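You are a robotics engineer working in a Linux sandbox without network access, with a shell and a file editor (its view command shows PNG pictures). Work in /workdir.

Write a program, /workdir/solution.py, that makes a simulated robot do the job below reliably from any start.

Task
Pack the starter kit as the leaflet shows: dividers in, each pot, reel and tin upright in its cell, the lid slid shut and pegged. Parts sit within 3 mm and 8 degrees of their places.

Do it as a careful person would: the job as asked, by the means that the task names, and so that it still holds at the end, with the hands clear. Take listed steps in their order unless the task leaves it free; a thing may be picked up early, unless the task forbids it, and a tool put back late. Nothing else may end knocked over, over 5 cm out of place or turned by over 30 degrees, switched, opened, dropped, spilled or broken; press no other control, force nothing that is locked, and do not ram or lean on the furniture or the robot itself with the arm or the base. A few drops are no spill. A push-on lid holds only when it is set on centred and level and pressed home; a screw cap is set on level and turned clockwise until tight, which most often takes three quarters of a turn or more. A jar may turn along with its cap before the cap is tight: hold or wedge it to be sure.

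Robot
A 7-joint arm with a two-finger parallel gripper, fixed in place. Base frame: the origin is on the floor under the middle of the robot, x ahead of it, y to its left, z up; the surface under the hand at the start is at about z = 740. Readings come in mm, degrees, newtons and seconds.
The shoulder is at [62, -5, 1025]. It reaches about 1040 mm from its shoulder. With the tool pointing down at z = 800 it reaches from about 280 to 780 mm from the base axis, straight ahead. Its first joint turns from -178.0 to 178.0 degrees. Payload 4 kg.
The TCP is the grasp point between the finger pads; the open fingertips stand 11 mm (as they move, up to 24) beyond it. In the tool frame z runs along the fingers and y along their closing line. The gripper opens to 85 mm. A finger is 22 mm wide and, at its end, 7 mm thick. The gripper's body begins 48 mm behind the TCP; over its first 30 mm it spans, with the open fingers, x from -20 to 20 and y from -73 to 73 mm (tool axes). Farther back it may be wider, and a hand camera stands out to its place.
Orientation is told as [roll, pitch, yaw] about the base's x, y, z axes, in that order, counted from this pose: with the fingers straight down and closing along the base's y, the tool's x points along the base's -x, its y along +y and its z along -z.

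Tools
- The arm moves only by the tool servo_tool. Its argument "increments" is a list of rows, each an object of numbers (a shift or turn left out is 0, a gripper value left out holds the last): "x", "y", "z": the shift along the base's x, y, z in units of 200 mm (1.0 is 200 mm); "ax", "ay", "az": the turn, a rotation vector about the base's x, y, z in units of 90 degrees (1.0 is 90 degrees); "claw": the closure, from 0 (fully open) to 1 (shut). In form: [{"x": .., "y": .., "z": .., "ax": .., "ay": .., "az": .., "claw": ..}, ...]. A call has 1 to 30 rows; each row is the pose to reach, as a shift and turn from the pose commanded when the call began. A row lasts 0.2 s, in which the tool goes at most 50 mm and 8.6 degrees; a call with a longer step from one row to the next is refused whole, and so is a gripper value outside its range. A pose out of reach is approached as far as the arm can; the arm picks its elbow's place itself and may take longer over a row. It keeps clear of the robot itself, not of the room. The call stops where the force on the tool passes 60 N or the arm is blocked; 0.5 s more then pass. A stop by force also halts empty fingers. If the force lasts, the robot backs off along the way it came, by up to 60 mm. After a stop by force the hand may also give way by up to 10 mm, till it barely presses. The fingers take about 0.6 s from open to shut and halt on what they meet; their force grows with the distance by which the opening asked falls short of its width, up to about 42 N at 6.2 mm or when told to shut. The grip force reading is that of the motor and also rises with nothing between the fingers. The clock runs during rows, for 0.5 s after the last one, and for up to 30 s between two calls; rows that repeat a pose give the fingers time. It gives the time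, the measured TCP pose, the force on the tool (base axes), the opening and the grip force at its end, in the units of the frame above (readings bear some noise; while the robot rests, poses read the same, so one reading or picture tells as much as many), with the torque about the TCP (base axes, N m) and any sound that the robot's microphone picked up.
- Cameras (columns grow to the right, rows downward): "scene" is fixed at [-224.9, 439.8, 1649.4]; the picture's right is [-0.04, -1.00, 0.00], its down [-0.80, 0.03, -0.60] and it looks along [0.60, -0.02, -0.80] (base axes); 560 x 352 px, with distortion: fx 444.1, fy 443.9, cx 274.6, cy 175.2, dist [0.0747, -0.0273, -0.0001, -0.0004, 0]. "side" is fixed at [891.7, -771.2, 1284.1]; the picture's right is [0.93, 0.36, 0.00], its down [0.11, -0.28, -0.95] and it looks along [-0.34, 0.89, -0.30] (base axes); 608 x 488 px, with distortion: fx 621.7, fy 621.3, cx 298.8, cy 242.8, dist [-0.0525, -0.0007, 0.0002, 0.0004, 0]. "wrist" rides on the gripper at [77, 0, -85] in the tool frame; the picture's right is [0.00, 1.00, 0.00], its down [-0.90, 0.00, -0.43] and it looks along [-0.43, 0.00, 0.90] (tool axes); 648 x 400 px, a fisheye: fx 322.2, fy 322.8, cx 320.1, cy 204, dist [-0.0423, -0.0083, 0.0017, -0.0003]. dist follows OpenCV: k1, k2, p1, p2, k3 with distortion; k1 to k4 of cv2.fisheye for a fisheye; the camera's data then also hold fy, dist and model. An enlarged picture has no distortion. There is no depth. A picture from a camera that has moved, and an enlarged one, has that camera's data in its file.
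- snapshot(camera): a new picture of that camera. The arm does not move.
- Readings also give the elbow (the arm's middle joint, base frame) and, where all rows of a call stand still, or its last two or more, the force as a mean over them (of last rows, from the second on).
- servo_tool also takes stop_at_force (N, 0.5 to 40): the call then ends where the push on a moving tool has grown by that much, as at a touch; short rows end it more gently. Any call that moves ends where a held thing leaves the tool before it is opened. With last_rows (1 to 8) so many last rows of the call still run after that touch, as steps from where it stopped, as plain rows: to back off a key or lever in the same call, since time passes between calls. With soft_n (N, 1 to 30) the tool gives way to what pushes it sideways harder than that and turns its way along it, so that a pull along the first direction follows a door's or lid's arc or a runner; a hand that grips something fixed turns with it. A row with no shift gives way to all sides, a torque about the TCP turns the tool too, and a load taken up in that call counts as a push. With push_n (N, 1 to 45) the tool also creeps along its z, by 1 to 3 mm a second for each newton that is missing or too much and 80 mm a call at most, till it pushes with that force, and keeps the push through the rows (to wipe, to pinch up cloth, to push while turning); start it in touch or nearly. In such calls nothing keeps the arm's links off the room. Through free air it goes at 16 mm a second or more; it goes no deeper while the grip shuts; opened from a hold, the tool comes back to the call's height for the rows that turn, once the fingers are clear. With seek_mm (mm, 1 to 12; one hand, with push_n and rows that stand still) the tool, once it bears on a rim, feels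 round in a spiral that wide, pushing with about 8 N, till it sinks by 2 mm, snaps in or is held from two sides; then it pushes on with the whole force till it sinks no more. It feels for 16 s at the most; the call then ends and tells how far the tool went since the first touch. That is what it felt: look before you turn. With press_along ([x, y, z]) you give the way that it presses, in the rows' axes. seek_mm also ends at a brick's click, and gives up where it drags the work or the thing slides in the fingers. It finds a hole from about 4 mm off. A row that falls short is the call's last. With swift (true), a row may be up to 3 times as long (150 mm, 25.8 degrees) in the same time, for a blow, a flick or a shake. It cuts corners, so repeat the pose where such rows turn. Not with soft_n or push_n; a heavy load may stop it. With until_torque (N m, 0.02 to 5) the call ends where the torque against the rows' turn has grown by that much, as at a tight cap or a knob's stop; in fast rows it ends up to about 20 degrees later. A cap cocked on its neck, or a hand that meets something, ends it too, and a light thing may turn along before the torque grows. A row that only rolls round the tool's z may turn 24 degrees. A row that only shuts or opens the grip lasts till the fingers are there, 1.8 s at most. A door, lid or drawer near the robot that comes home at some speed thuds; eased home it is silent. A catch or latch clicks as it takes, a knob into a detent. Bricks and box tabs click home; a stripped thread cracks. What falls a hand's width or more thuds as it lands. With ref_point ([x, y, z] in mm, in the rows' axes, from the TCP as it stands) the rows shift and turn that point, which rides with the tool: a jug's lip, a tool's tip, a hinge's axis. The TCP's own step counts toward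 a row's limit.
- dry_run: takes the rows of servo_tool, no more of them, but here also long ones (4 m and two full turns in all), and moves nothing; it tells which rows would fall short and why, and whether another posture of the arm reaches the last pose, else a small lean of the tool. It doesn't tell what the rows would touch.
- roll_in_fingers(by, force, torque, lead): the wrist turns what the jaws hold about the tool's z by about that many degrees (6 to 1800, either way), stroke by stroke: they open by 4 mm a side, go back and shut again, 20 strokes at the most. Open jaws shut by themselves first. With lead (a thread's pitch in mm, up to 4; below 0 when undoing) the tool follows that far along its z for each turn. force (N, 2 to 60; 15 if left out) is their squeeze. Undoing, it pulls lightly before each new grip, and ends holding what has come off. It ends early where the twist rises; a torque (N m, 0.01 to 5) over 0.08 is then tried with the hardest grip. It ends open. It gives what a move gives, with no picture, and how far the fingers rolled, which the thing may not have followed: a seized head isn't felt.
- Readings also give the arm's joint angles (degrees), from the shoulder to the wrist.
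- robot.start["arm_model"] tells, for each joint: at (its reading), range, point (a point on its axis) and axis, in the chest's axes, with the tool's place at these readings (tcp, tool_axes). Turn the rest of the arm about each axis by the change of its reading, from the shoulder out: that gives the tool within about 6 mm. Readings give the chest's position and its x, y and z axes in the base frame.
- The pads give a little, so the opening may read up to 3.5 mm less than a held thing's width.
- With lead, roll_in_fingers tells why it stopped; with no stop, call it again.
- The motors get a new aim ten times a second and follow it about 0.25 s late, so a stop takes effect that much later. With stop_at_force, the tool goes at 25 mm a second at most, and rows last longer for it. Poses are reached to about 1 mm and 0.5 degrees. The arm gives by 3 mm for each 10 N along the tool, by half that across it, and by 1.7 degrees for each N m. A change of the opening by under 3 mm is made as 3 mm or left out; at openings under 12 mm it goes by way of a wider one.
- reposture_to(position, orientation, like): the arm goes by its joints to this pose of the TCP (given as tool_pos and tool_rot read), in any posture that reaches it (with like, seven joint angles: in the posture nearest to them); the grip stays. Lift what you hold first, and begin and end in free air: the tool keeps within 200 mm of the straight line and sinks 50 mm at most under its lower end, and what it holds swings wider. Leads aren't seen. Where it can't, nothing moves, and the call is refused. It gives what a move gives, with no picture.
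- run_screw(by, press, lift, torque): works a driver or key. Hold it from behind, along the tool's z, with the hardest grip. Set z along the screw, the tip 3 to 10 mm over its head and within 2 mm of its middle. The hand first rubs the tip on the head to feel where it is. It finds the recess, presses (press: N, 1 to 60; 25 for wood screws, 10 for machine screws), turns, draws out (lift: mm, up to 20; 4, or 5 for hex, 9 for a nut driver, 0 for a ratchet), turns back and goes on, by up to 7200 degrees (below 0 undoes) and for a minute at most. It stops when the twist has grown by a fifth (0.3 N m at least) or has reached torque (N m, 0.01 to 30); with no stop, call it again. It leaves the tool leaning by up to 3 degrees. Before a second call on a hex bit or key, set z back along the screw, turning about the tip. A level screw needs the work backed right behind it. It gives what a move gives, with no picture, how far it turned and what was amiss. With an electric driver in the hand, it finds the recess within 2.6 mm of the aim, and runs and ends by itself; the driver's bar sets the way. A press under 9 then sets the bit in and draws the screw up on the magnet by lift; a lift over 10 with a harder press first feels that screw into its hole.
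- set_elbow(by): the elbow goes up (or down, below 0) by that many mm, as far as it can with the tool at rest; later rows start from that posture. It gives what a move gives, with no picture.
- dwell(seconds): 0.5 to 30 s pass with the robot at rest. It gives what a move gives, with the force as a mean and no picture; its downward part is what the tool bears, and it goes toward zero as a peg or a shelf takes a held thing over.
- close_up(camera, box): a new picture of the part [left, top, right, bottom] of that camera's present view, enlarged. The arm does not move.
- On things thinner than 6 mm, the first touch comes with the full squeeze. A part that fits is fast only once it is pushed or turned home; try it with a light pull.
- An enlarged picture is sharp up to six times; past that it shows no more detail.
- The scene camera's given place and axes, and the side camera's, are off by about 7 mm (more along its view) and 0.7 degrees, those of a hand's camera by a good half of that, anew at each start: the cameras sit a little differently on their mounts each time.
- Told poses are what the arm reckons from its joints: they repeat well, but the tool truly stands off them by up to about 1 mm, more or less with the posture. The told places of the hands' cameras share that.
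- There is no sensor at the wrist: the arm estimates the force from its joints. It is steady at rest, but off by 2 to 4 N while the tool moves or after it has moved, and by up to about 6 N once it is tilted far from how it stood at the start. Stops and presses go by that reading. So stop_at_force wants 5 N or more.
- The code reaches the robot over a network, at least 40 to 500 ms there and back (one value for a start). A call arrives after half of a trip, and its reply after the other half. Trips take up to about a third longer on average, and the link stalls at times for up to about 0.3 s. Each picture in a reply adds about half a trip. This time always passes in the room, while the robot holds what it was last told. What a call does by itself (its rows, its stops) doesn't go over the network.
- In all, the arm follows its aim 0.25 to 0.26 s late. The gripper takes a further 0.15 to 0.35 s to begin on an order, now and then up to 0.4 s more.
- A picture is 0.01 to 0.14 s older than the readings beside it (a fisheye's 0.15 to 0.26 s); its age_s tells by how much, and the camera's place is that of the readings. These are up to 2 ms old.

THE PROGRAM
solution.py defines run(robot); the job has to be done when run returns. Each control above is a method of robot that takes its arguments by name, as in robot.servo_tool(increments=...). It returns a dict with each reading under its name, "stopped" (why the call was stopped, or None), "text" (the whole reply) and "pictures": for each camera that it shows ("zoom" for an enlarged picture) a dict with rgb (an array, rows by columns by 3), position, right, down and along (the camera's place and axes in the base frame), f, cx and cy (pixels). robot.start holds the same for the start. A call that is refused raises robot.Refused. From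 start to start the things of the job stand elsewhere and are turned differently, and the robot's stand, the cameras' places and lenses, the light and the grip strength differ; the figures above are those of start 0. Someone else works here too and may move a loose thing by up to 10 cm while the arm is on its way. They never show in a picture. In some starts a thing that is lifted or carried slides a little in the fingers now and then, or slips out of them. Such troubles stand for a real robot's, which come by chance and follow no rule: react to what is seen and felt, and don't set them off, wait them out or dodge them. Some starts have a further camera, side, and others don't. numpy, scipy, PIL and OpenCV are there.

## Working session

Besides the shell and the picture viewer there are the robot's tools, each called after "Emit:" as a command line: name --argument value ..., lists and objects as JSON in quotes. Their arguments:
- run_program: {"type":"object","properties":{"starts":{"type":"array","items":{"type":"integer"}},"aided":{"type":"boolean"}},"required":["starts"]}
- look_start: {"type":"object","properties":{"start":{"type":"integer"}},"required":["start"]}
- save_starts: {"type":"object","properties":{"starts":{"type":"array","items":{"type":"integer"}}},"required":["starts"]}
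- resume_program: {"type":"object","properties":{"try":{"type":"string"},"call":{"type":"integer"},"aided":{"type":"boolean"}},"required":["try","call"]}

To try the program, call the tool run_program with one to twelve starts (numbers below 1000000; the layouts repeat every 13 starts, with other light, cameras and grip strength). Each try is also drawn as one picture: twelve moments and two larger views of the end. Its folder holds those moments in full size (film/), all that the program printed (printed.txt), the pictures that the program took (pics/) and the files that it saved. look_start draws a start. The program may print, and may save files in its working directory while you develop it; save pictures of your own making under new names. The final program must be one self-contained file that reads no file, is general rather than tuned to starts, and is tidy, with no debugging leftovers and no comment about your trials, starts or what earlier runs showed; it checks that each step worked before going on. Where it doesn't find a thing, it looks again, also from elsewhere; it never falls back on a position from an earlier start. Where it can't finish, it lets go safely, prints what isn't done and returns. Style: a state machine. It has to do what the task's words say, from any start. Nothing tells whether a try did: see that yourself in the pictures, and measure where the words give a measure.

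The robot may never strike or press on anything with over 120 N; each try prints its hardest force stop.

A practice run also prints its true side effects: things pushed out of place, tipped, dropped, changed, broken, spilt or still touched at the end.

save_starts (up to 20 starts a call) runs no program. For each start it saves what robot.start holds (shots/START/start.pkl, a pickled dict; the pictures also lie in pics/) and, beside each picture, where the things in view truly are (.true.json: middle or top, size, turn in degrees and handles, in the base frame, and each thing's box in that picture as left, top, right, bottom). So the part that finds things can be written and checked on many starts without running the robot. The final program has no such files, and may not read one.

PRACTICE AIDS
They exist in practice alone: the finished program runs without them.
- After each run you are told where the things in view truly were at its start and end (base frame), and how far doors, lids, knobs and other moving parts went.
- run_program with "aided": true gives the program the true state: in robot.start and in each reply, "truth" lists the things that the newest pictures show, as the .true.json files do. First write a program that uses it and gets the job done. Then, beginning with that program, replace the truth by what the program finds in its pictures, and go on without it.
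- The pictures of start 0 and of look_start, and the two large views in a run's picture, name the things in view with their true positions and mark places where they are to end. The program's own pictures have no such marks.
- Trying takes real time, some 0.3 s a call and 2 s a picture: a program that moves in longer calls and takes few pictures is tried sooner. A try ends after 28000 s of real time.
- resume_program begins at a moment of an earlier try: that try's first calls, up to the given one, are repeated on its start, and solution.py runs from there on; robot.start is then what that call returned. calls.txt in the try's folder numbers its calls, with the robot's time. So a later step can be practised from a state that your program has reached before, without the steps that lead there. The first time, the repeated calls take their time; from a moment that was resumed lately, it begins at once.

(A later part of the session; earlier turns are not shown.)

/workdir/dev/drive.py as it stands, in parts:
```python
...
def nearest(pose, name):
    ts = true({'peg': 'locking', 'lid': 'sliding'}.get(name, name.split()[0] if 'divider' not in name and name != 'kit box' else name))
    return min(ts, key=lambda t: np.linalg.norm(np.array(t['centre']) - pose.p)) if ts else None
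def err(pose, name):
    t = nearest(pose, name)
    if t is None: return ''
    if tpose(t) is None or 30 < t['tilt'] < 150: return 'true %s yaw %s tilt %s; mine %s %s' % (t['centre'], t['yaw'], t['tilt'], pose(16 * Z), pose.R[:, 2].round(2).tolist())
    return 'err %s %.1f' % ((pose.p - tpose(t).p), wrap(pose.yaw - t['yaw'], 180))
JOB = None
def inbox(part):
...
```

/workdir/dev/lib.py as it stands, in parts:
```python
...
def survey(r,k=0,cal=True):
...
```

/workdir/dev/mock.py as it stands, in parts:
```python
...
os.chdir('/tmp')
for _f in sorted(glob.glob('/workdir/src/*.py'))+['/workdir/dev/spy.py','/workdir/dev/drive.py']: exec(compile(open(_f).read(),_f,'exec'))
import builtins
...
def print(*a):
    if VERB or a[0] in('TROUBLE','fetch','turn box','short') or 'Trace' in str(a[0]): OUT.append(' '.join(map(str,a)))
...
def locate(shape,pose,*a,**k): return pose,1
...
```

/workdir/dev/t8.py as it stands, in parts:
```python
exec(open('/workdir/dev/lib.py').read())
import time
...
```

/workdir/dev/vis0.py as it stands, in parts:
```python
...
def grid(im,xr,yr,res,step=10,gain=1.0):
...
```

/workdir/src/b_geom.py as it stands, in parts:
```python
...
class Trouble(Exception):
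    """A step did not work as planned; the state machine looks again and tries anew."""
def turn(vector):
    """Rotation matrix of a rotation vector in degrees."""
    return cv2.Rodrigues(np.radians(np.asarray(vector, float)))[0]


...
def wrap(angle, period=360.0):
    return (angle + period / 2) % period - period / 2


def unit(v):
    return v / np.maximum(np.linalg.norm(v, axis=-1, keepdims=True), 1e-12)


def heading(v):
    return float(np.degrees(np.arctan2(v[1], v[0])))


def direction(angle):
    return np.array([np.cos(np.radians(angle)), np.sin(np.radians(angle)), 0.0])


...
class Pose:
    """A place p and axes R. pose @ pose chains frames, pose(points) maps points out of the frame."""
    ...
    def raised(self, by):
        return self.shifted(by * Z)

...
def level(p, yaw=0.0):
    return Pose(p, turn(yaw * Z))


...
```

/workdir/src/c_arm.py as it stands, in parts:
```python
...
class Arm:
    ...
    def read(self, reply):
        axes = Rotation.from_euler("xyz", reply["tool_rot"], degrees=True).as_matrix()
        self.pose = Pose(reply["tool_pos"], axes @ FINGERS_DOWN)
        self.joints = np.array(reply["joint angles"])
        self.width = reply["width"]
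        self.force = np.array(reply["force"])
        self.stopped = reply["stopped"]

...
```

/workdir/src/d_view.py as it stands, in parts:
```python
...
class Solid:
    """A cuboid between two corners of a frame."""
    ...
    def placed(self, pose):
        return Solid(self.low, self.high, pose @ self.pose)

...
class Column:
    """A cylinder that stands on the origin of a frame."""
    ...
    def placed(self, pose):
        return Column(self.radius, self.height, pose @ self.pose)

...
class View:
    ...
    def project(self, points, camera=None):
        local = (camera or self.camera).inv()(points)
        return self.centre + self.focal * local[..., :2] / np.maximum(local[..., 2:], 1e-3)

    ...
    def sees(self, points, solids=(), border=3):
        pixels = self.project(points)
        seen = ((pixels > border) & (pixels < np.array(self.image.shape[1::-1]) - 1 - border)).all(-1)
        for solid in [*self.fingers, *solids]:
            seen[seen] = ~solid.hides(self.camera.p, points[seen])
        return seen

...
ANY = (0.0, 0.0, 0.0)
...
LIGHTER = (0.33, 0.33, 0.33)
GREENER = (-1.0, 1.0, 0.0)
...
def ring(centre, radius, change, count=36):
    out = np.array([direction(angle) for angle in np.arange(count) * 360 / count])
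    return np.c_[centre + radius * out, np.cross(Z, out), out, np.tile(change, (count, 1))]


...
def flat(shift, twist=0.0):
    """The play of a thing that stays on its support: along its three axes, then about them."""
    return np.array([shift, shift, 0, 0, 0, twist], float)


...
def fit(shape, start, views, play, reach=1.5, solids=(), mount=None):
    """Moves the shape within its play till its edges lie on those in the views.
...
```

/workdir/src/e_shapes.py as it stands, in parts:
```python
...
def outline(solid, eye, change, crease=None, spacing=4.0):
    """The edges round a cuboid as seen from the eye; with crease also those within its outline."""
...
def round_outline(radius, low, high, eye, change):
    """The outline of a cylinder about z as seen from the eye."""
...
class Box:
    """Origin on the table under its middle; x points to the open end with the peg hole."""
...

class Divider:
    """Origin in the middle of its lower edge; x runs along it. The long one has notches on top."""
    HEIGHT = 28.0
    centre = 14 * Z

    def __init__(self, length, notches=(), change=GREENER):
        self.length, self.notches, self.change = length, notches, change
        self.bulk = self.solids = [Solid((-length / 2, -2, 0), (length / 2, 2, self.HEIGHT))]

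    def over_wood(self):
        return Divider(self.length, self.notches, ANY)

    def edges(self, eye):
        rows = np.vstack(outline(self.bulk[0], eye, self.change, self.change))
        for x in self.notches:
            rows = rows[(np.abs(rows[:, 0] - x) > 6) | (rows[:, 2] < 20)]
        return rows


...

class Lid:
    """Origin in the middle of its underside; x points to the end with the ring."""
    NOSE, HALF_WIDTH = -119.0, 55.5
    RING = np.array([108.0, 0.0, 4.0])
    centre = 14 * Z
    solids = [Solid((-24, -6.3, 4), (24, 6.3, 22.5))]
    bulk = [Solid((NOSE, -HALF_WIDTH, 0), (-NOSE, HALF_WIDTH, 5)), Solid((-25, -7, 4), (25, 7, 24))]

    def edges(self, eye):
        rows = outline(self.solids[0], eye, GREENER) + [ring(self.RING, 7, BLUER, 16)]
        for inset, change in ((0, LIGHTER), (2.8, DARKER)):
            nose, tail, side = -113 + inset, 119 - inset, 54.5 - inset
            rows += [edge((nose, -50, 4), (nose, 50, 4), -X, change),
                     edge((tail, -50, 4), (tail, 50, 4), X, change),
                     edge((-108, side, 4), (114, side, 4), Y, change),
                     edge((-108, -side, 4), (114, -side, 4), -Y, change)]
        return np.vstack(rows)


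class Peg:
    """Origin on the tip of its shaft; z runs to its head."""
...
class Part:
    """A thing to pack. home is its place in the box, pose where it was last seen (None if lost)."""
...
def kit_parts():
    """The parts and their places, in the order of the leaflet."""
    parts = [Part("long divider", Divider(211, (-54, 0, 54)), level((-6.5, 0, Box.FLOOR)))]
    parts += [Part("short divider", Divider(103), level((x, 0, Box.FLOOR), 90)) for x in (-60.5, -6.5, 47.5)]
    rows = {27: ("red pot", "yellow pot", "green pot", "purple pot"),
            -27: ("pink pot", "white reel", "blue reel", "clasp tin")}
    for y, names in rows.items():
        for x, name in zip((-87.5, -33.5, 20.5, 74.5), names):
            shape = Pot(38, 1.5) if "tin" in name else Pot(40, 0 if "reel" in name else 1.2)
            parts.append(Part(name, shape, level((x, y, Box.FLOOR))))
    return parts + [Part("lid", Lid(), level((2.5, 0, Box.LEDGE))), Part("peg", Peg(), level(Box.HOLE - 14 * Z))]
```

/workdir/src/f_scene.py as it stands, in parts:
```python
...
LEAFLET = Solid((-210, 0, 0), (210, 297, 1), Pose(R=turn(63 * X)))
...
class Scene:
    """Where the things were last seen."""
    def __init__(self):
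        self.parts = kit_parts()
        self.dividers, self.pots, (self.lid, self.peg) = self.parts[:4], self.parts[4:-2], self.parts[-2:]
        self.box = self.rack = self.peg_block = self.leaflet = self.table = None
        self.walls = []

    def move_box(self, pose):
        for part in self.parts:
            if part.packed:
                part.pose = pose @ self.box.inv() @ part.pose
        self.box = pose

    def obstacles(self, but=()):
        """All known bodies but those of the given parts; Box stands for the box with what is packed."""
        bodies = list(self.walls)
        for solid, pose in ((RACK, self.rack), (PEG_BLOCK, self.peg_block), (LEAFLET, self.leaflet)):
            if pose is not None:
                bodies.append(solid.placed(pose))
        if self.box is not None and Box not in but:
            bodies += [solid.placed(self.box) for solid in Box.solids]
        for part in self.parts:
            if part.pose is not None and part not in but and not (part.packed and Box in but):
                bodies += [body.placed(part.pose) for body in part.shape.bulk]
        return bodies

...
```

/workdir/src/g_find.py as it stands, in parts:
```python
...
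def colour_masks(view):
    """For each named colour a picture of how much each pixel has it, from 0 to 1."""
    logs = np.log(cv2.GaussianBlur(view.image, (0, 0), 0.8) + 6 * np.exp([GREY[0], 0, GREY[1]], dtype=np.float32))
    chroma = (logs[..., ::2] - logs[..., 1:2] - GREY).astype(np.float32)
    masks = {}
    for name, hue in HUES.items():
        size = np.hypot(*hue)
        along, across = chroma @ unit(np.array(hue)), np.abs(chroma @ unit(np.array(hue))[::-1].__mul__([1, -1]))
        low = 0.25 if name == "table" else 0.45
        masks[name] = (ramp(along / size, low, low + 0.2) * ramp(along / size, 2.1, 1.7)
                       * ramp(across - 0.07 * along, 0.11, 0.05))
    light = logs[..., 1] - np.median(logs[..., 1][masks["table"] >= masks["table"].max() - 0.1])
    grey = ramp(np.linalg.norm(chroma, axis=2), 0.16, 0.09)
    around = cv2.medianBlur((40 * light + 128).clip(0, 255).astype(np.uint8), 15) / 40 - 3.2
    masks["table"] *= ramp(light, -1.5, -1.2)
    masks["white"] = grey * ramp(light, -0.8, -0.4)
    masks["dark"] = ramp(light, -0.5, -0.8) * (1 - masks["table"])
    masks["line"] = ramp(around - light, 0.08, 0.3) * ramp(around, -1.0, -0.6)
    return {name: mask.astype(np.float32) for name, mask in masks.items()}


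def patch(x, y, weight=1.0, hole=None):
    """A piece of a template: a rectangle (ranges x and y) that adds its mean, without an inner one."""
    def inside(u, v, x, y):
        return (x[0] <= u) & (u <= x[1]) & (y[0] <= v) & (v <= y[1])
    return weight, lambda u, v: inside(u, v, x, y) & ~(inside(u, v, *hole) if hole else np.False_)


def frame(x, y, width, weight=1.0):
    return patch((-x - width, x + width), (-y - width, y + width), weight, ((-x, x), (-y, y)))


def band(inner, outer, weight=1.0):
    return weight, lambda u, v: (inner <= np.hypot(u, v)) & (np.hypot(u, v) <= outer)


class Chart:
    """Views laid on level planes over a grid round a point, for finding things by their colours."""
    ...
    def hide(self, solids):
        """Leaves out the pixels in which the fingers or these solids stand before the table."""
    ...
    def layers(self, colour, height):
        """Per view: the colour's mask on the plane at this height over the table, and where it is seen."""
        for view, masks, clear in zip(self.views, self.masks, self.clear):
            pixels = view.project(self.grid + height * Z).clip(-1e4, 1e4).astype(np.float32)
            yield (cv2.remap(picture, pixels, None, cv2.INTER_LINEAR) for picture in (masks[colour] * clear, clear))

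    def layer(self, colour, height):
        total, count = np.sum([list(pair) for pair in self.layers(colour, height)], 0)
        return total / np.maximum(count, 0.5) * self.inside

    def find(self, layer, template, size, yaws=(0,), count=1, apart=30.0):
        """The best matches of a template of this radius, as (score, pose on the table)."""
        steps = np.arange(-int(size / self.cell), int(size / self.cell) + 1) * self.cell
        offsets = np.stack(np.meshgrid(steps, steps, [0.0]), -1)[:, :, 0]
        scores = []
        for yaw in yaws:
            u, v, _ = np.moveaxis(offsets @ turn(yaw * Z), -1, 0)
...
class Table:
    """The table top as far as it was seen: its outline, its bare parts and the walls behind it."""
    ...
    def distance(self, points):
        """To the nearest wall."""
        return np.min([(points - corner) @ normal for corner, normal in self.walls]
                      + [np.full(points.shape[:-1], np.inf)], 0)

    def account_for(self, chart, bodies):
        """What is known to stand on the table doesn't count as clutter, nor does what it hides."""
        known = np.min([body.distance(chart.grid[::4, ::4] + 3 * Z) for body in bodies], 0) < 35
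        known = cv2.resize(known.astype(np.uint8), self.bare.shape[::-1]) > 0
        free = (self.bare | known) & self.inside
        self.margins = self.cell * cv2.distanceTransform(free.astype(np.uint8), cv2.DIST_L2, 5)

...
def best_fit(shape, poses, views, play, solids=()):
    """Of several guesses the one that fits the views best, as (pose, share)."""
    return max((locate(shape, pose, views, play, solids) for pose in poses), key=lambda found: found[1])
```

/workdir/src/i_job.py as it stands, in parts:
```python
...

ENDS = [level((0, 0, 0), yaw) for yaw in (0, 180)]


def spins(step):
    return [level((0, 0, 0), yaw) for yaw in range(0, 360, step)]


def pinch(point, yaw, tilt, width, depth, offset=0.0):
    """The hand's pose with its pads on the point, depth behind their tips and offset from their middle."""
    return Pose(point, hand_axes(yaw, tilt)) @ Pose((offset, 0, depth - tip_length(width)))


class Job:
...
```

View /workdir/v/m.png

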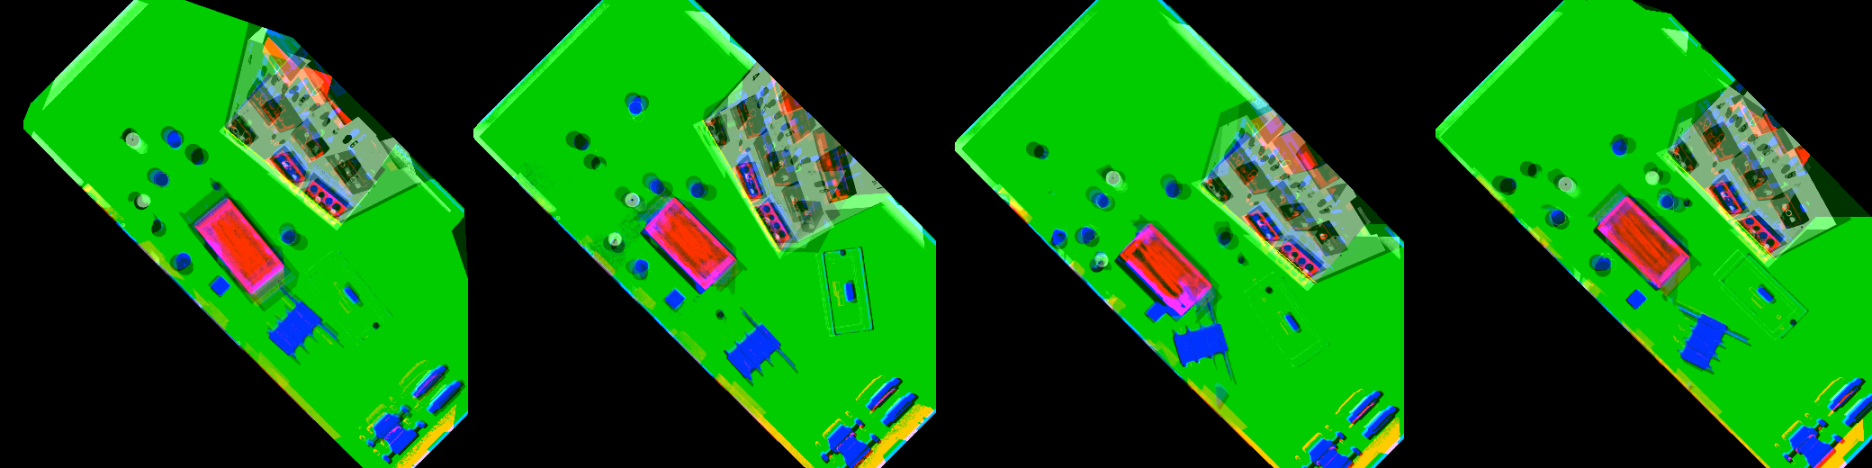

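```bash
cd /workdir && python - <<'EOF'
p='src/g_find.py'; s=open(p).read()
s=s.replace("along, across = chroma @ unit(np.array(hue)), np.abs(chroma @ unit(np.array(hue))[::-1].__mul__([1, -1]))",
"along, across = chroma @ hue / size, np.abs(chroma @ (hue[1], -hue[0])) / size")
s=s.replace('''    def layer(self, colour, height):
        total, count = np.sum([list(pair) for pair in self.layers(colour, height)], 0)
        return total / np.maximum(count, 0.5) * self.inside
''','''    def layer(self, colour, height):
        total, count = np.sum([list(pair) for pair in self.layers(colour, height)], 0)
        return total / np.maximum(count, 0.5) * self.inside

    def away_from(self, bodies, gap, height=3.0):
        """The cells that lie farther than the gap from all of the bodies."""
        points = self.grid[1::3, 1::3] + height * Z
        gaps = np.min([body.distance(points) for body in bodies] + [np.full(points.shape[:2], 1e3)], 0)
        return cv2.resize(gaps, self.grid.shape[1::-1]) > gap
''')
s=s.replace('''        known = np.min([body.distance(chart.grid[::4, ::4] + 3 * Z) for body in bodies], 0) < 35
        known = cv2.resize(known.astype(np.uint8), self.bare.shape[::-1]) > 0
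        free = (self.bare | known) & self.inside
''','''        free = (self.bare | ~chart.away_from(bodies, 35)) & self.inside
''')
s=s.replace('''    masks["white"] =''','''    masks["other"] = 1 - masks["table"]
    masks["white"] =''')
s+='''

class Survey:
    """Finds the things on the table in a sweep of wide views, and enters them in the scene."""

    def __init__(self, scene, views, middle, shoulder):
        self.scene, self.views, self.shoulder = scene, views, shoulder
        self.chart = Chart(views, middle)
        scene.table = Table(self.chart, shoulder)
        self.chart.inside = scene.table.inside
        self.facing = heading(middle - shoulder)
        self.find_leaflet()
        self.find_box()

    def find_leaflet(self):
        template = [patch((-205, 205), (5, 60)), patch((-230, 230), (-30, -5), -1),
                    patch((-250, -225), (0, 15), -0.2), patch((225, 250), (0, 15), -0.2)]
        (score, pose), = self.chart.find(self.chart.layer("other", 0), template, 260, self.facing - np.arange(30, 151, 2.5))
        print('leaflet %.2f' % score, pose.p, pose.yaw)  #D
        if score > 0.6:
            self.scene.leaflet = pose
        if self.scene.leaflet is not None:
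            self.chart.hide([LEAFLET.placed(self.scene.leaflet)])

    def find_box(self):
        template = [frame(110, 50, 10), frame(132, 72, 15, -0.7)]
        found = self.chart.find(self.chart.layer("wood", 60), template, 175, range(0, 180, 4), 2, 150)
        pose, share = best_fit(Box, [pose @ end for _, pose in found for end in ENDS], self.views, flat(10, 4))
        print('found box', [round(score, 2) for score, _ in found], '%.2f' % share, err(pose, 'kit box'))  #D
        if share < 0.3:
            raise Trouble("the box was not found")
        self.scene.move_box(pose)

    def find_parts(self):
        scene = self.scene
        for part in scene.parts:
            part.pose = part.pose if part.packed else None
        self.find_pots()
        self.find_rack()
        self.find_dividers()
        self.find_lid()
        self.find_peg()
        self.find_peg_block()
        scene.table.account_for(self.chart, [Box.OUTSIDE.placed(scene.box), *scene.obstacles()[1:]])

    def free_layer(self, colour, height, gap=2.0):
        """The layer without the things that are known by now."""
        return self.chart.layer(colour, height) * self.chart.away_from(self.scene.obstacles()[1:], gap, height)

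    def find_pots(self):
        scene = self.scene
        walls = [solid.placed(scene.box) for solid in Box.solids]
        for colour in dict.fromkeys(part.shape.colour for part in scene.pots):
            wanted = [part for part in scene.pots if part.shape.colour == colour and not part.packed]
            if not wanted:
                continue
            packed = [body.placed(part.pose) for part in scene.pots if part.packed for body in part.shape.bulk]
            layer = self.chart.layer(colour, 42) * self.chart.away_from(packed, 5, 42)
            found = []
            for score, pose in self.chart.find(layer, [band(0, 17), band(24, 30, -0.8)], 32, count=len(wanted) + 1):
                boxed = Box.OUTSIDE.placed(scene.box).distance(pose.p + 3 * Z) < 0
                pose, share = locate(wanted[0].shape.top_only(), pose.raised(boxed * Box.FLOOR), self.views, flat(8), walls)
                print('found', colour, '%.2f %.2f' % (score, share), err(pose, wanted[0].name) if share > .4 else '')  #D
                if score > 0.35 and share > 0.5:
                    found.append((score * share, pose))
            poses = [pose for _, pose in sorted(found, key=lambda entry: -entry[0])[:len(wanted)]]
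            if len(wanted) > 1:
                holes = [fit(ReelHole, pose, self.views, flat(0), 0.5)[1] for pose in poses]
                print('holes', holes)  #D
                poses = [poses[index] for index in np.argsort(holes)]
                wanted.sort(key=lambda part: part.shape.is_reel != (len(poses) == 1 and holes[0] > 0.4))
            for part, pose in zip(wanted, poses):
                part.pose = pose

    def find_rack(self):
        self.scene.rack, before = None, self.scene.rack
        found = self.chart.find(self.free_layer("dark", 8) * self.chart.away_from([Box.OUTSIDE.placed(self.scene.box)], 0),
                                [patch((-38, 38), (-68, 68)), frame(46, 76, 10, -0.8)], 105, range(0, 180, 4), 2, 120)
        pose, share = best_fit(Rack, [pose for _, pose in found], self.views, flat(6, 4))
        print('found rack', [round(score, 2) for score, _ in found], '%.2f' % share, err(pose, 'divider rack'))  #D
        self.scene.rack = pose if share > 0.35 else before

    def find_dividers(self):
        """Those that stand in the rack or in their slots."""
        scene = self.scene
        slots = [] if scene.rack is None else [scene.rack @ slot for slot in Rack.slots]
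        for part in scene.dividers:
            if not part.packed:
                found = [locate(part.shape, slot, self.views, np.array([15, 2, 0, 0, 0, 2])) for slot in slots]
                ends = [fit(part.shape.ends_only(), pose, self.views, flat(0), 0.5)[1] for pose, _ in found]
                print('found', part.name, np.round([share for _, share in found], 2).tolist(), np.round(ends, 2).tolist())  #D
                scores = [share * end for (_, share), end in zip(found, ends)]
                if scores and max(scores) > 0.25:
                    part.pose = found[np.argmax(scores)][0]
                    slots.pop(np.argmax(scores))

    def find_lid(self):
        part = self.scene.lid
        if part.packed:
            return
        sides = [frame(112, 50.5, 5, 1.0), patch((-22, 22), (-5, 5), 0.25), frame(100, 38, 8, -0.6), frame(122, 60, 8, -0.6)]
        found = self.chart.find(np.maximum(self.chart.layer("line", 4), self.chart.layer("dark", 12) * 0.5),
                                sides, 150, range(0, 180, 3), 3, 60)
        guesses = [pose @ end for _, pose in found for end in ENDS] + [self.scene.box @ part.home]
        fits = [locate(part.shape, pose, self.views, flat(7, 3)) for pose in guesses]
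        scores = [share + 0.5 * self.amount("brass", pose(Lid.RING + 5.5 * RIM_POINTS)) for pose, share in fits]
        pose, share = fits[np.argmax(scores)]
        print('found lid', [round(score, 2) for score, _ in found], np.round(scores, 2).tolist(), '%.2f' % share, err(pose, 'lid'), wrap(pose.yaw - true('sliding')[0]['yaw']))  #D
        part.pose = pose if share > 0.35 else None

    def amount(self, colour, points):
        """How much of the colour the views show at these points."""
        values = [masks[colour][tuple(view.project(points[view.sees(points)]).round().astype(int).T[::-1])]
                  for view, masks in zip(self.views, self.chart.masks)]
        return float(np.concatenate(values + [[0.0]]).mean())

    def find_peg(self):
        part, lid = self.scene.peg, self.scene.lid
        if part.packed:
            return
        brass = self.free_layer("brass", 10, 6) * self.chart.away_from([Box.OUTSIDE.placed(self.scene.box)], 0)
        found = self.chart.find(brass, [band(0, 7), band(15, 22, -1.0)], 24, count=4)
        scores = [score * (0.2 + self.amount("table", pose(22 * RIM_POINTS))) for score, pose in found]
        print('found peg', np.round([score for score, _ in found], 2).tolist(), np.round(scores, 2).tolist(), found[np.argmax(scores)][1].p - true('locking')[0]['centre'])  #D
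        if max(scores) > 0.2:
            part.pose = found[np.argmax(scores)][1] @ Pose(Peg.height * Z, turn(180 * X))

    def find_peg_block(self):
        self.scene.peg_block = None
        (score, pose), = self.chart.find(self.free_layer("dark", 20, 6) * self.chart.away_from([Box.OUTSIDE.placed(self.scene.box)], 0),
                                         [patch((-18, 18), (-18, 18)), frame(27, 27, 8, -1.2)], 52, range(0, 90, 6))
        print('found block %.2f' % score, err(pose, 'peg block'))  #D
        if score > 0.4:
            self.scene.peg_block = pose
'''
open(p,'w').write(s)

p='src/e_shapes.py'; s=open(p).read()
i=s.index("class Divider:"); j=s.index("class Lid:")
s=s[:i]+'''class Rack:
    """Origin on the table under its middle; x runs along its slots."""
    solids = [Solid((-40, -70, 0), (40, 70, 5))]
    slots = [Pose((0, y, 5)) for y in (-54, -18, 18, 54)]

    @classmethod
    def edges(cls, eye):
        return np.vstack(outline(cls.solids[0], eye, LIGHTER))


class Divider:
    """Origin in the middle of its lower edge; x runs along it. The long one has notches on top."""
    HEIGHT = 28.0
    centre = 14 * Z

    def __init__(self, length, notches=(), change=GREENER, inner=0.0):
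        self.length, self.notches, self.change, self.inner = length, notches, change, inner
        self.bulk = self.solids = [Solid((-length / 2, -2, 0), (length / 2, 2, self.HEIGHT))]

    def over_wood(self):
        return Divider(self.length, self.notches, ANY)

    def ends_only(self):
        return Divider(self.length, self.notches, self.change, self.length / 2 - 6)

    def edges(self, eye):
        rows = np.vstack(outline(self.bulk[0], eye, self.change, self.change))
        for x in self.notches:
            rows = rows[(np.abs(rows[:, 0] - x) > 6) | (rows[:, 2] < 20)]
        return rows[np.abs(rows[:, 0]) >= self.inner]


class Pot:
    """A pot, reel or tin. Origin in the middle of its foot."""
    radius, waist = 19.0, 20.0
    centre = waist * Z
    solids = []

    def __init__(self, name, flanks=True):
        self.name, self.flanks, self.is_reel = name, flanks, "reel" in name
        self.colour, self.height = ("white", 38.0) if "tin" in name else (name.split()[0], 40.0)
        self.bulk = [Column(self.radius, self.height)]

    def top_only(self):
        return Pot(self.name, False)

    def edges(self, eye):
        rounding = 0.0 if self.is_reel else 1.3
        if not self.flanks:
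            return ring((self.height - rounding) * Z, self.radius, ANY, 48)
        return np.vstack(round_outline(self.radius, rounding, self.height - rounding, eye, ANY))


class ReelHole:
    """What tells the white reel from the tin."""
    solids = []

    @staticmethod
    def edges(eye):
        return ring(40 * Z, 4, LIGHTER, 16)


'''+s[j:]
s=s.replace('''    rows = {27: ("red pot", "yellow pot", "green pot", "purple pot"),
            -27: ("pink pot", "white reel", "blue reel", "clasp tin")}
    for y, names in rows.items():
        for x, name in zip((-87.5, -33.5, 20.5, 74.5), names):
            shape = Pot(38, 1.5) if "tin" in name else Pot(40, 0 if "reel" in name else 1.2)
            parts.append(Part(name, shape, level((x, y, Box.FLOOR))))
''','''    rows = {27: ("purple pot", "green pot", "yellow pot", "red pot"),
            -27: ("clasp tin", "blue reel", "white reel", "pink pot")}
    parts += [Part(name, Pot(name), level((x, y, Box.FLOOR)))
              for y, names in rows.items() for x, name in zip((74.5, 20.5, -33.5, -87.5), names)]
''')
open(p,'w').write(s)
p='src/b_geom.py'; s=open(p).read()
s+='''

def spins(step):
    return [level((0, 0, 0), yaw) for yaw in range(0, 360, step)]


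ENDS = spins(180)
RIM_POINTS = np.array([direction(angle) for angle in range(0, 360, 30)])
'''
open(p,'w').write(s)
p='src/i_job.py'; s=open(p).read()
s=s.replace('''ENDS = [level((0, 0, 0), yaw) for yaw in (0, 180)]


def spins(step):
    return [level((0, 0, 0), yaw) for yaw in range(0, 360, step)]


''','')
open(p,'w').write(s)
p='src/f_scene.py'; s=open(p).read()
s=s.replace("        self.walls = []\n","").replace("bodies = list(self.walls)","bodies = [] if self.table is None else [self.table]")
open(p,'w').write(s)
EOF
cat > dev/t9.py <<'EOF'
exec(open('/workdir/dev/lib.py').read())
import time,sys
src=open('/workdir/dev/drive.py').read(); exec(src[:src.index('JOB = None')])
def true(n): return [t for t in T if n in t['name']]
np.set_printoptions(precision=1)
for r in sys.argv[1:]:
    r,k=(r.split(':')+[0])[:2]
    V,T=survey('runs/'+r,int(k)); print('==',r); t0=time.time(); sc=Scene()
    s=Survey(sc,V,np.array([450,400,740.]),np.array([60,0,1025.])); s.find_parts()
    print('%.1fs'%(time.time()-t0),[(p.name,err(p.pose,p.name) if p.pose else None) for p in sc.parts if p.pose is None or nearest(p.pose,p.name) is None or np.linalg.norm((p.pose.p-nearest(p.pose,p.name)['centre'])[:2])>3])
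EOF
python dev/t9.py 013_start6:1 010_start7 013_start3 010_start5
```

```text
== 013_start6
leaflet 0.99 [585.  557.5 740. ] -39.27477570094074
found box [0.96, 0.33] 0.84 err [2.3 0.8 0. ] -0.6
found purple 0.90 0.83 err [1.6 0.5 0. ] -87.0
found purple 0.00 0.02 
found green 0.95 0.92 err [1.1 0.9 0. ] -21.0
found green 0.05 0.24 
found yellow 0.97 0.96 err [1.3 1.8 0. ] 64.0
found yellow 0.14 0.42 err [ 586.1 -746.9    0. ] 64.0
found red 0.96 1.00 err [1.  1.6 0. ] -56.0
found red 0.01 0.21 
found white 0.97 0.49 err [0.6 0.6 0. ] -86.0
found white 0.89 1.00 err [-28.7 172.4   0. ] -86.0
found white 0.61 0.30 
holes [0.625]
found blue 0.98 0.98 err [1.5 0.8 0. ] 21.0
found blue 0.00 0.19 
found pink 0.95 1.00 err [2.4 0.6 0. ] -63.0
found pink 0.00 0.00 
found rack [0.92, 0.67] 0.83 err [ 3.  -0.3  0. ] -0.0
found long divider [0.48, 0.27, 0.2, 0.3] [0.34, 0.12, 0.03, 0.0]
found short divider [0.51, 0.57, 0.49, 0.59] [0.47, 0.34, 0.35, 0.56]
found short divider [0.51, 0.57, 0.49] [0.47, 0.34, 0.35]
found short divider [0.51, 0.57, 0.49] [0.47, 0.34, 0.35]
found lid [0.8, 0.35, 0.34] [0.59, 0.91, 0.28, 0.27, 0.27, 0.28, 0.34] 0.62 err [2.2 1.4 0. ] -0.3 -0.2847546481341965
found peg [0.93, 0.83, 0.63, 0.63] [1.07, 0.72, 0.48, 0.4] [  0.5   2.  -16. ]
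found block 0.98 err [5.  2.5 0. ] 87.0
8.2s [('long divider', None), ('short divider', None), ('short divider', None), ('clasp tin', None)]
== 010_start7
leaflet 0.99 [557.5 530.  740. ] -59.274775700940744
found box [0.95, 0.41] 0.96 err [-0.3  0.8  0. ] -0.2
found purple 0.99 1.00 err [-1.   0.3  0. ] 42.0
found purple 0.00 0.00 
found green 0.82 0.89 err [-1.  -0.2  0. ] -37.0
found green 0.01 0.14 
found yellow 0.95 1.00 err [-1.5  0.5  0. ] -10.0
found yellow 0.12 0.44 err [ 709.3 -878.8    0. ] -10.0
found red 0.98 1.00 err [-0.6  0.2  0. ] -7.0
found red 0.03 0.15 
found white 0.93 0.56 err [ 47.4 110.3   0. ] -65.0
found white 0.92 0.56 err [-1.8  0.2  0. ] -65.0
found white 0.70 0.26 
holes [0.7291666666666666, 0.40625]
found blue 0.97 1.00 err [-0.7  0.9  0. ] 11.0
found blue 0.00 0.11 
found pink 0.96 1.00 err [-1.5  1.1  0. ] -48.0
found pink 0.00 0.10 
found rack [0.92, 0.68] 0.91 err [0.3 0.8 0. ] -0.1
found long divider [0.63, 0.31, 0.26, 0.22] [0.38, 0.0, 0.0, 0.0]
found short divider [0.61, 0.64, 0.55, 0.53] [0.46, 0.37, 0.32, 0.37]
found short divider [0.64, 0.55, 0.53] [0.37, 0.32, 0.37]
found short divider [0.64, 0.55, 0.53] [0.37, 0.32, 0.37]
found lid [0.98, 0.45, 0.45] [1.21, 0.77, 0.34, 0.34, 0.36, 0.36, 0.24] 0.83 err [0.2 0.3 0. ] 0.2 0.19136128378676176
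found peg [0.87, 0.82, 0.81, 0.57] [1.02, 0.57, 0.46, 0.42] [ -2.   0. -16.]
found block 0.94 err [0. 1. 0.] -87.0
8.9s [('long divider', None), ('short divider', 'err [25.6 26.1  0. ] -0.2'), ('short divider', None), ('short divider', None)]
== 013_start3
leaflet 0.99 [695.  397.5 740. ] -41.774775700940744
found box [0.94, 0.33] 0.73 err [ 0.4 -0.8  0. ] 0.1
found purple 0.85 0.90 err [ 0.8 -0.5  0. ] 39.0
found purple 0.00 0.49 err [-327.9  -10.     0. ] 39.0
found green 0.95 0.81 err [ 0.6 -0.6  0. ] -61.0
found green 0.10 0.20 
found yellow 0.91 0.88 err [-0.  -0.1  0. ] -55.0
found yellow 0.09 0.49 err [ 223.  -614.1    0. ] -55.0
found red 0.99 1.00 err [ 1.3 -0.6  0. ] 45.0
found red 0.00 0.28 
found white 0.91 0.65 err [ 32.9 229.7   0. ] -48.0
found white 0.71 0.20 
found white 0.68 0.63 err [ 0.6 -1.5  0. ] -48.0
holes [0.5897435897435898, 0.5]
found blue 0.94 0.81 err [ 0.6 -0.3  0. ] -49.0
found blue 0.01 0.11 
found pink 0.98 1.00 err [ 1.3 -1.   0. ] 52.0
found pink 0.00 0.08 
found rack [0.94, 0.59] 0.81 err [ 0.3 -1.4  0. ] -0.5
found long divider [0.55, 0.24, 0.34, 0.23] [0.4, 0.16, 0.36, 0.01]
found short divider [0.63, 0.43, 0.54, 0.47] [0.45, 0.34, 0.3, 0.38]
found short divider [0.43, 0.54, 0.47] [0.34, 0.3, 0.38]
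found short divider [0.43, 0.54, 0.47] [0.34, 0.3, 0.38]
found lid [0.82, 0.36, 0.32] [0.94, 0.61, 0.31, 0.29, 0.23, 0.24, 0.28] 0.65 err [ 0.5 -0.7  0. ] -0.4 -0.39964674161396374
found peg [0.94, 0.84, 0.6, 0.59] [1.06, 0.6, 0.44, 0.42] [ -1.   0. -16.]
found block 0.92 err [5. 1. 0.] -81.0
8.1s [('long divider', None), ('short divider', 'err [35.1  8.   0. ] -0.1'), ('short divider', None), ('short divider', None)]
== 010_start5
leaflet 0.99 [682.5 475.  740. ] -44.27477570094074
found box [0.92, 0.32] 0.90 err [ 0.2 -0.5  0. ] -0.2
found purple 0.96 0.93 err [ 0.1 -0.   0. ] 47.0
found purple 0.00 0.26 
found green 0.90 0.97 err [-0.2 -0.8  0. ] 28.0
found green 0.01 0.16 
found yellow 0.94 0.92 err [ 0.4 -0.6  0. ] 5.0
found yellow 0.16 0.16 
found red 0.98 1.00 err [ 0.  -1.4  0. ] -62.0
found red 0.00 1.00 err [-126.3  126.9    0. ] -62.0
found white 0.96 0.45 err [ 1.5 -0.3  0. ] 12.0
found white 0.87 0.74 err [-243.2  -18.7    0. ] 12.0
found white 0.76 0.28 
holes [0.5625]
found blue 0.99 1.00 err [-0.1 -0.7  0. ] 27.0
found blue 0.00 0.06 
found pink 0.96 1.00 err [ 0.7 -1.1  0. ] -23.0
found pink 0.00 0.16 
found rack [0.92, 0.72] 0.81 err [ 0.4 -0.4  0. ] 0.3
found long divider [0.49, 0.21, 0.29, 0.35] [0.31, 0.0, 0.0, 0.0]
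found short divider [0.49, 0.49, 0.62, 0.69] [0.33, 0.41, 0.39, 0.46]
found short divider [0.49, 0.49, 0.62] [0.33, 0.41, 0.39]
found short divider [0.49, 0.49, 0.62] [0.33, 0.41, 0.39]
found lid [0.83, 0.36, 0.35] [0.74, 1.08, 0.36, 0.35, 0.31, 0.31, 0.36] 0.79 err [-0.   0.5  0. ] -0.1 -0.0538646720024758
found peg [0.86, 0.85, 0.8, 0.79] [0.63, 0.59, 0.83, 0.58] [  2.   3. -16.]
found block 1.00 err [2.5 1.  0. ] -87.0
8.9s [('long divider', None), ('short divider', None), ('short divider', None), ('clasp tin', None), ('peg', 'err [2. 3. 0.] -21.0')]
```

```bash
cd /workdir && wc -l src/*.py dev/*.py && cat build.sh && cat src/a_head.py src/b_geom.py src/c_arm.py
```

```text
    13 src/a_head.py
    94 src/b_geom.py
   136 src/c_arm.py
   244 src/d_view.py
   170 src/e_shapes.py
    75 src/f_scene.py
   278 src/g_find.py
   157 src/h_hand.py
   476 src/i_job.py
    58 dev/base.py
    53 dev/drive.py
    17 dev/e1.py
    38 dev/e2.py
    29 dev/e3.py
    44 dev/e4.py
    47 dev/e5.py
    35 dev/e6.py
    29 dev/g1.py
    12 dev/g2.py
    22 dev/g3.py
    54 dev/lib.py
     9 dev/load.py
    49 dev/mock.py
    24 dev/spy.py
    15 dev/t1.py
    23 dev/t2.py
    16 dev/t3.py
    13 dev/t4.py
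     9 dev/t5.py
    14 dev/t6.py
    20 dev/t7.py
    12 dev/t8.py
    10 dev/t9.py
    54 dev/vis0.py
  2349 total
#!/bin/bash
# usage: build.sh [driver]  (no driver: the final program)
cd /workdir
if [ -z "$1" ]; then cat src/*.py | grep -v '  #D$' > solution.py; else cat src/*.py dev/spy.py dev/$1.py > solution.py; fi
python -m py_compile solution.py && wc -l solution.py
"""Packs the starter kit: dividers, pots, reels and tin, sliding lid and locking peg.

The job runs as a state machine (class Job). Everything is found with the hand camera,
by fitting edge models of the parts to its pictures. Lengths are in mm, angles in degrees.
"""
import itertools

import cv2
import numpy as np
from scipy.ndimage import gaussian_filter1d, maximum_filter
from scipy.optimize import least_squares, linear_sum_assignment
from scipy.spatial.transform import Rotation


# ---------------------------------------------------------------- geometry

X, Y, Z = np.eye(3)
FINGERS_DOWN = np.diag([-1.0, 1.0, -1.0])


class Trouble(Exception):
    """A step did not work as planned; the state machine looks again and tries anew."""


def turn(vector):
    """Rotation matrix of a rotation vector in degrees."""
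    return cv2.Rodrigues(np.radians(np.asarray(vector, float)))[0]


def turn_vector(matrix):
    return Rotation.from_matrix(matrix).as_rotvec(degrees=True)


def wrap(angle, period=360.0):
    return (angle + period / 2) % period - period / 2


def unit(v):
    return v / np.maximum(np.linalg.norm(v, axis=-1, keepdims=True), 1e-12)


def heading(v):
    return float(np.degrees(np.arctan2(v[1], v[0])))


def direction(angle):
    return np.array([np.cos(np.radians(angle)), np.sin(np.radians(angle)), 0.0])


def angle_between(a, b):
    return float(np.degrees(np.arccos(np.clip(unit(a) @ unit(b), -1, 1))))


def swing(a, b):
    """The smallest rotation that takes direction a to direction b."""
    return turn(unit(np.cross(a, b)) * angle_between(a, b))


class Pose:
    """A place p and axes R. pose @ pose chains frames, pose(points) maps points out of the frame."""

    def __init__(self, p=(0, 0, 0), R=np.eye(3)):
        self.p, self.R = np.array(p, float), np.array(R, float)

    def __matmul__(self, other):
        return Pose(self(other.p), self.R @ other.R)

    def __call__(self, points):
        return np.asarray(points, float) @ self.R.T + self.p

    def inv(self):
        return Pose(-self.R.T @ self.p, self.R.T)

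    def shifted(self, by):
        return Pose(self.p + by, self.R)

    def raised(self, by):
        return self.shifted(by * Z)

    def at_height(self, z):
        return self.raised(z - self.p[2])

    def nudged(self, six):
        """Shifted and turned along its own axes."""
        return self @ Pose(six[:3], turn(six[3:6]))

    @property
    def yaw(self):
        return heading(self.R[:, 0])


def level(p, yaw=0.0):
    return Pose(p, turn(yaw * Z))


def hand_axes(yaw, tilt=0.0):
    """Fingers down, turned by yaw, then tilted about their closing line (above 0 lifts the camera)."""
    return turn(yaw * Z) @ turn(tilt * Y) @ FINGERS_DOWN



def spins(step):
    return [level((0, 0, 0), yaw) for yaw in range(0, 360, step)]


ENDS = spins(180)
RIM_POINTS = np.array([direction(angle) for angle in range(0, 360, 30)])

# ---------------------------------------------------------------- the arm

UPPER_ARM, FOREARM, WRIST_TO_TCP = 421.0, 314.0, 310.0
FULL_OPENING = 85.0


def tip_length(opening):
    """How far the fingertips stand beyond the TCP."""
    return float(np.sqrt(57.2 ** 2 - (opening / 2 - 5.5) ** 2) - 32.7)


class Arm:
    """Moves the arm by servo_tool and keeps its last readings."""

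    def __init__(self, robot):
        self.robot = robot
        model = robot.start["arm_model"]
        self.shoulder = np.array(robot.start["chest position"]) + [*model["point"][0][:2], 0.0]
        self.read(robot.start)
        self.aim = self.pose

    def read(self, reply):
        axes = Rotation.from_euler("xyz", reply["tool_rot"], degrees=True).as_matrix()
        self.pose = Pose(reply["tool_pos"], axes @ FINGERS_DOWN)
        self.joints = np.array(reply["joint angles"])
        self.width = reply["width"]
        self.force = np.array(reply["force"])
        self.stopped = reply["stopped"]

    def azimuth(self, p):
        return heading(p - self.shoulder)

    def radius(self, p):
        return float(np.hypot(*(p - self.shoulder)[:2]))

    def around(self, radius, azimuth, z):
        return np.array([*(self.shoulder + radius * direction(azimuth))[:2], z])

    def posture(self, pose):
        """Shoulder-to-wrist distance, wrist bend and last joint's angle, with the elbow up."""
        along = pose.R[:, 2]
        span = pose.p - WRIST_TO_TCP * along - self.shoulder
        reach = np.linalg.norm(span)
        cosine = (UPPER_ARM ** 2 + reach ** 2 - FOREARM ** 2) / (2 * UPPER_ARM * reach)
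        lift = np.degrees(np.arccos(np.clip(cosine, -1, 1)))
        elbow = UPPER_ARM * turn(lift * unit(np.cross(span, Z))) @ unit(span)
        hinge = unit(np.cross(along, span - elbow))
        spin = np.degrees(np.arctan2(np.cross(pose.R[:, 1], hinge) @ along, pose.R[:, 1] @ hinge))
        return reach, angle_between(span - elbow, along), spin

    def reaches(self, pose):
        reach, bend, spin = self.posture(pose)
        return 270 < reach < 722 and 15 < bend < 110 and abs(spin) < 158

    def strain(self, pose):
        """0 for an easy pose, about 1.5 at the edge of what the arm reaches."""
        reach, bend, spin = self.posture(pose)
        return max(0, (340 - reach) / 45, (reach - 700) / 15, (40 - bend) / 14, (bend - 95) / 10, (abs(spin) - 128) / 20)

    def route(self, start, goal, polar=False):
        """The way from start to goal as a function of 0..1; the last joint keeps off its stop."""
        leans = [turn_vector(swing(-Z, pose.R[:, 2])) for pose in (start, goal)]
        yaws = [heading((turn(-lean) @ pose.R @ FINGERS_DOWN)[:, 0])
                for lean, pose in zip(leans, (start, goal))]
        sweep = wrap(self.azimuth(goal.p) - self.azimuth(start.p))
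        expected = self.posture(goal)[2] - self.posture(start)[2] + sweep
        twist = wrap(yaws[1] - yaws[0])
        if abs(twist) > 20:
            twist = expected + wrap(twist - expected)

        def pose_at(s):
            p = start.p + s * (goal.p - start.p)
            if polar:
                p = self.around((1 - s) * self.radius(start.p) + s * self.radius(goal.p),
                                self.azimuth(start.p) + s * sweep, p[2])
            return Pose(p, turn((1 - s) * leans[0] + s * leans[1]) @ hand_axes(yaws[0] + s * twist))
        return pose_at

    def steps(self, start, goal, step, polar=False):
        """Poses from start to goal, at most step apart, eased in and out on longer ways."""
        pose_at = self.route(start, goal, polar)
        probes = [pose_at(s) for s in np.linspace(0, 1, 9)]
        rows = 8 * max(max(np.linalg.norm(b.p - a.p) / step,
                           np.linalg.norm(turn_vector(b.R @ a.R.T)) / min(7.5, step))
                       for a, b in zip(probes, probes[1:]))
        weights = np.ones(int(rows) + 1)
        if step > 10 and rows > 1:
            weights = np.r_[0.4, weights, 0.4]
        return [pose_at(s) for s in np.cumsum(weights) / weights.sum()]

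    def follow(self, poses, opening=None, **options):
        """Runs through the poses. True if it was not stopped."""
        for chunk in np.array_split(np.arange(len(poses)), (len(poses) + 29) // 30):
            rows = []
            for index in chunk:
                shift = (poses[index].p - self.aim.p) / 200
                twist = turn_vector(poses[index].R @ self.aim.R.T) / 90
                rows.append(dict(zip(("x", "y", "z", "ax", "ay", "az"), map(float, [*shift, *twist]))))
                if opening is not None:
                    rows[-1]["claw"] = float(np.clip(1 - opening / FULL_OPENING, 0, 1))
            self.read(self.robot.servo_tool(increments=rows, **options))
            if self.stopped:
                self.aim = self.pose
                return False
            self.aim = poses[chunk[-1]]
        return True

    def line(self, *goals, step=30.0, **options):
        """Goes through the goals in straight lines. True if it was not stopped."""
        poses = [self.aim]
        for goal in goals:
            poses += self.steps(poses[-1], goal, step)
        return self.follow(poses[1:], **options)

    def settle(self):
        """In free air the arm stands close to its aim: keeps the remembered aim from drifting."""
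        miss = self.pose.p - self.aim.p
        twist = turn_vector(self.pose.R @ self.aim.R.T)
        share = 1.0 if np.linalg.norm(miss) > 2.5 or np.linalg.norm(twist) > 1.5 else 0.25
        self.aim = Pose(self.aim.p + share * miss, turn(share * twist) @ self.aim.R)

    def open_to(self, opening):
        self.follow([self.aim], opening=opening)

    def raise_elbow(self):
        self.read(self.robot.set_elbow(by=300))

    def unwind(self, pose):
        """Goes to the pose by its joints, ending with the elbow up and the last joint mid-range."""
        angles = Rotation.from_matrix(pose.R @ FINGERS_DOWN).as_euler("xyz", degrees=True)
        like = [self.azimuth(pose.p), 20.0, 0.0, 80.0, 0.0, 70.0, float(self.posture(pose)[2])]
        self.read(self.robot.reposture_to(position=pose.p.tolist(), orientation=angles.tolist(), like=like))
        self.aim = pose
        self.settle()
```

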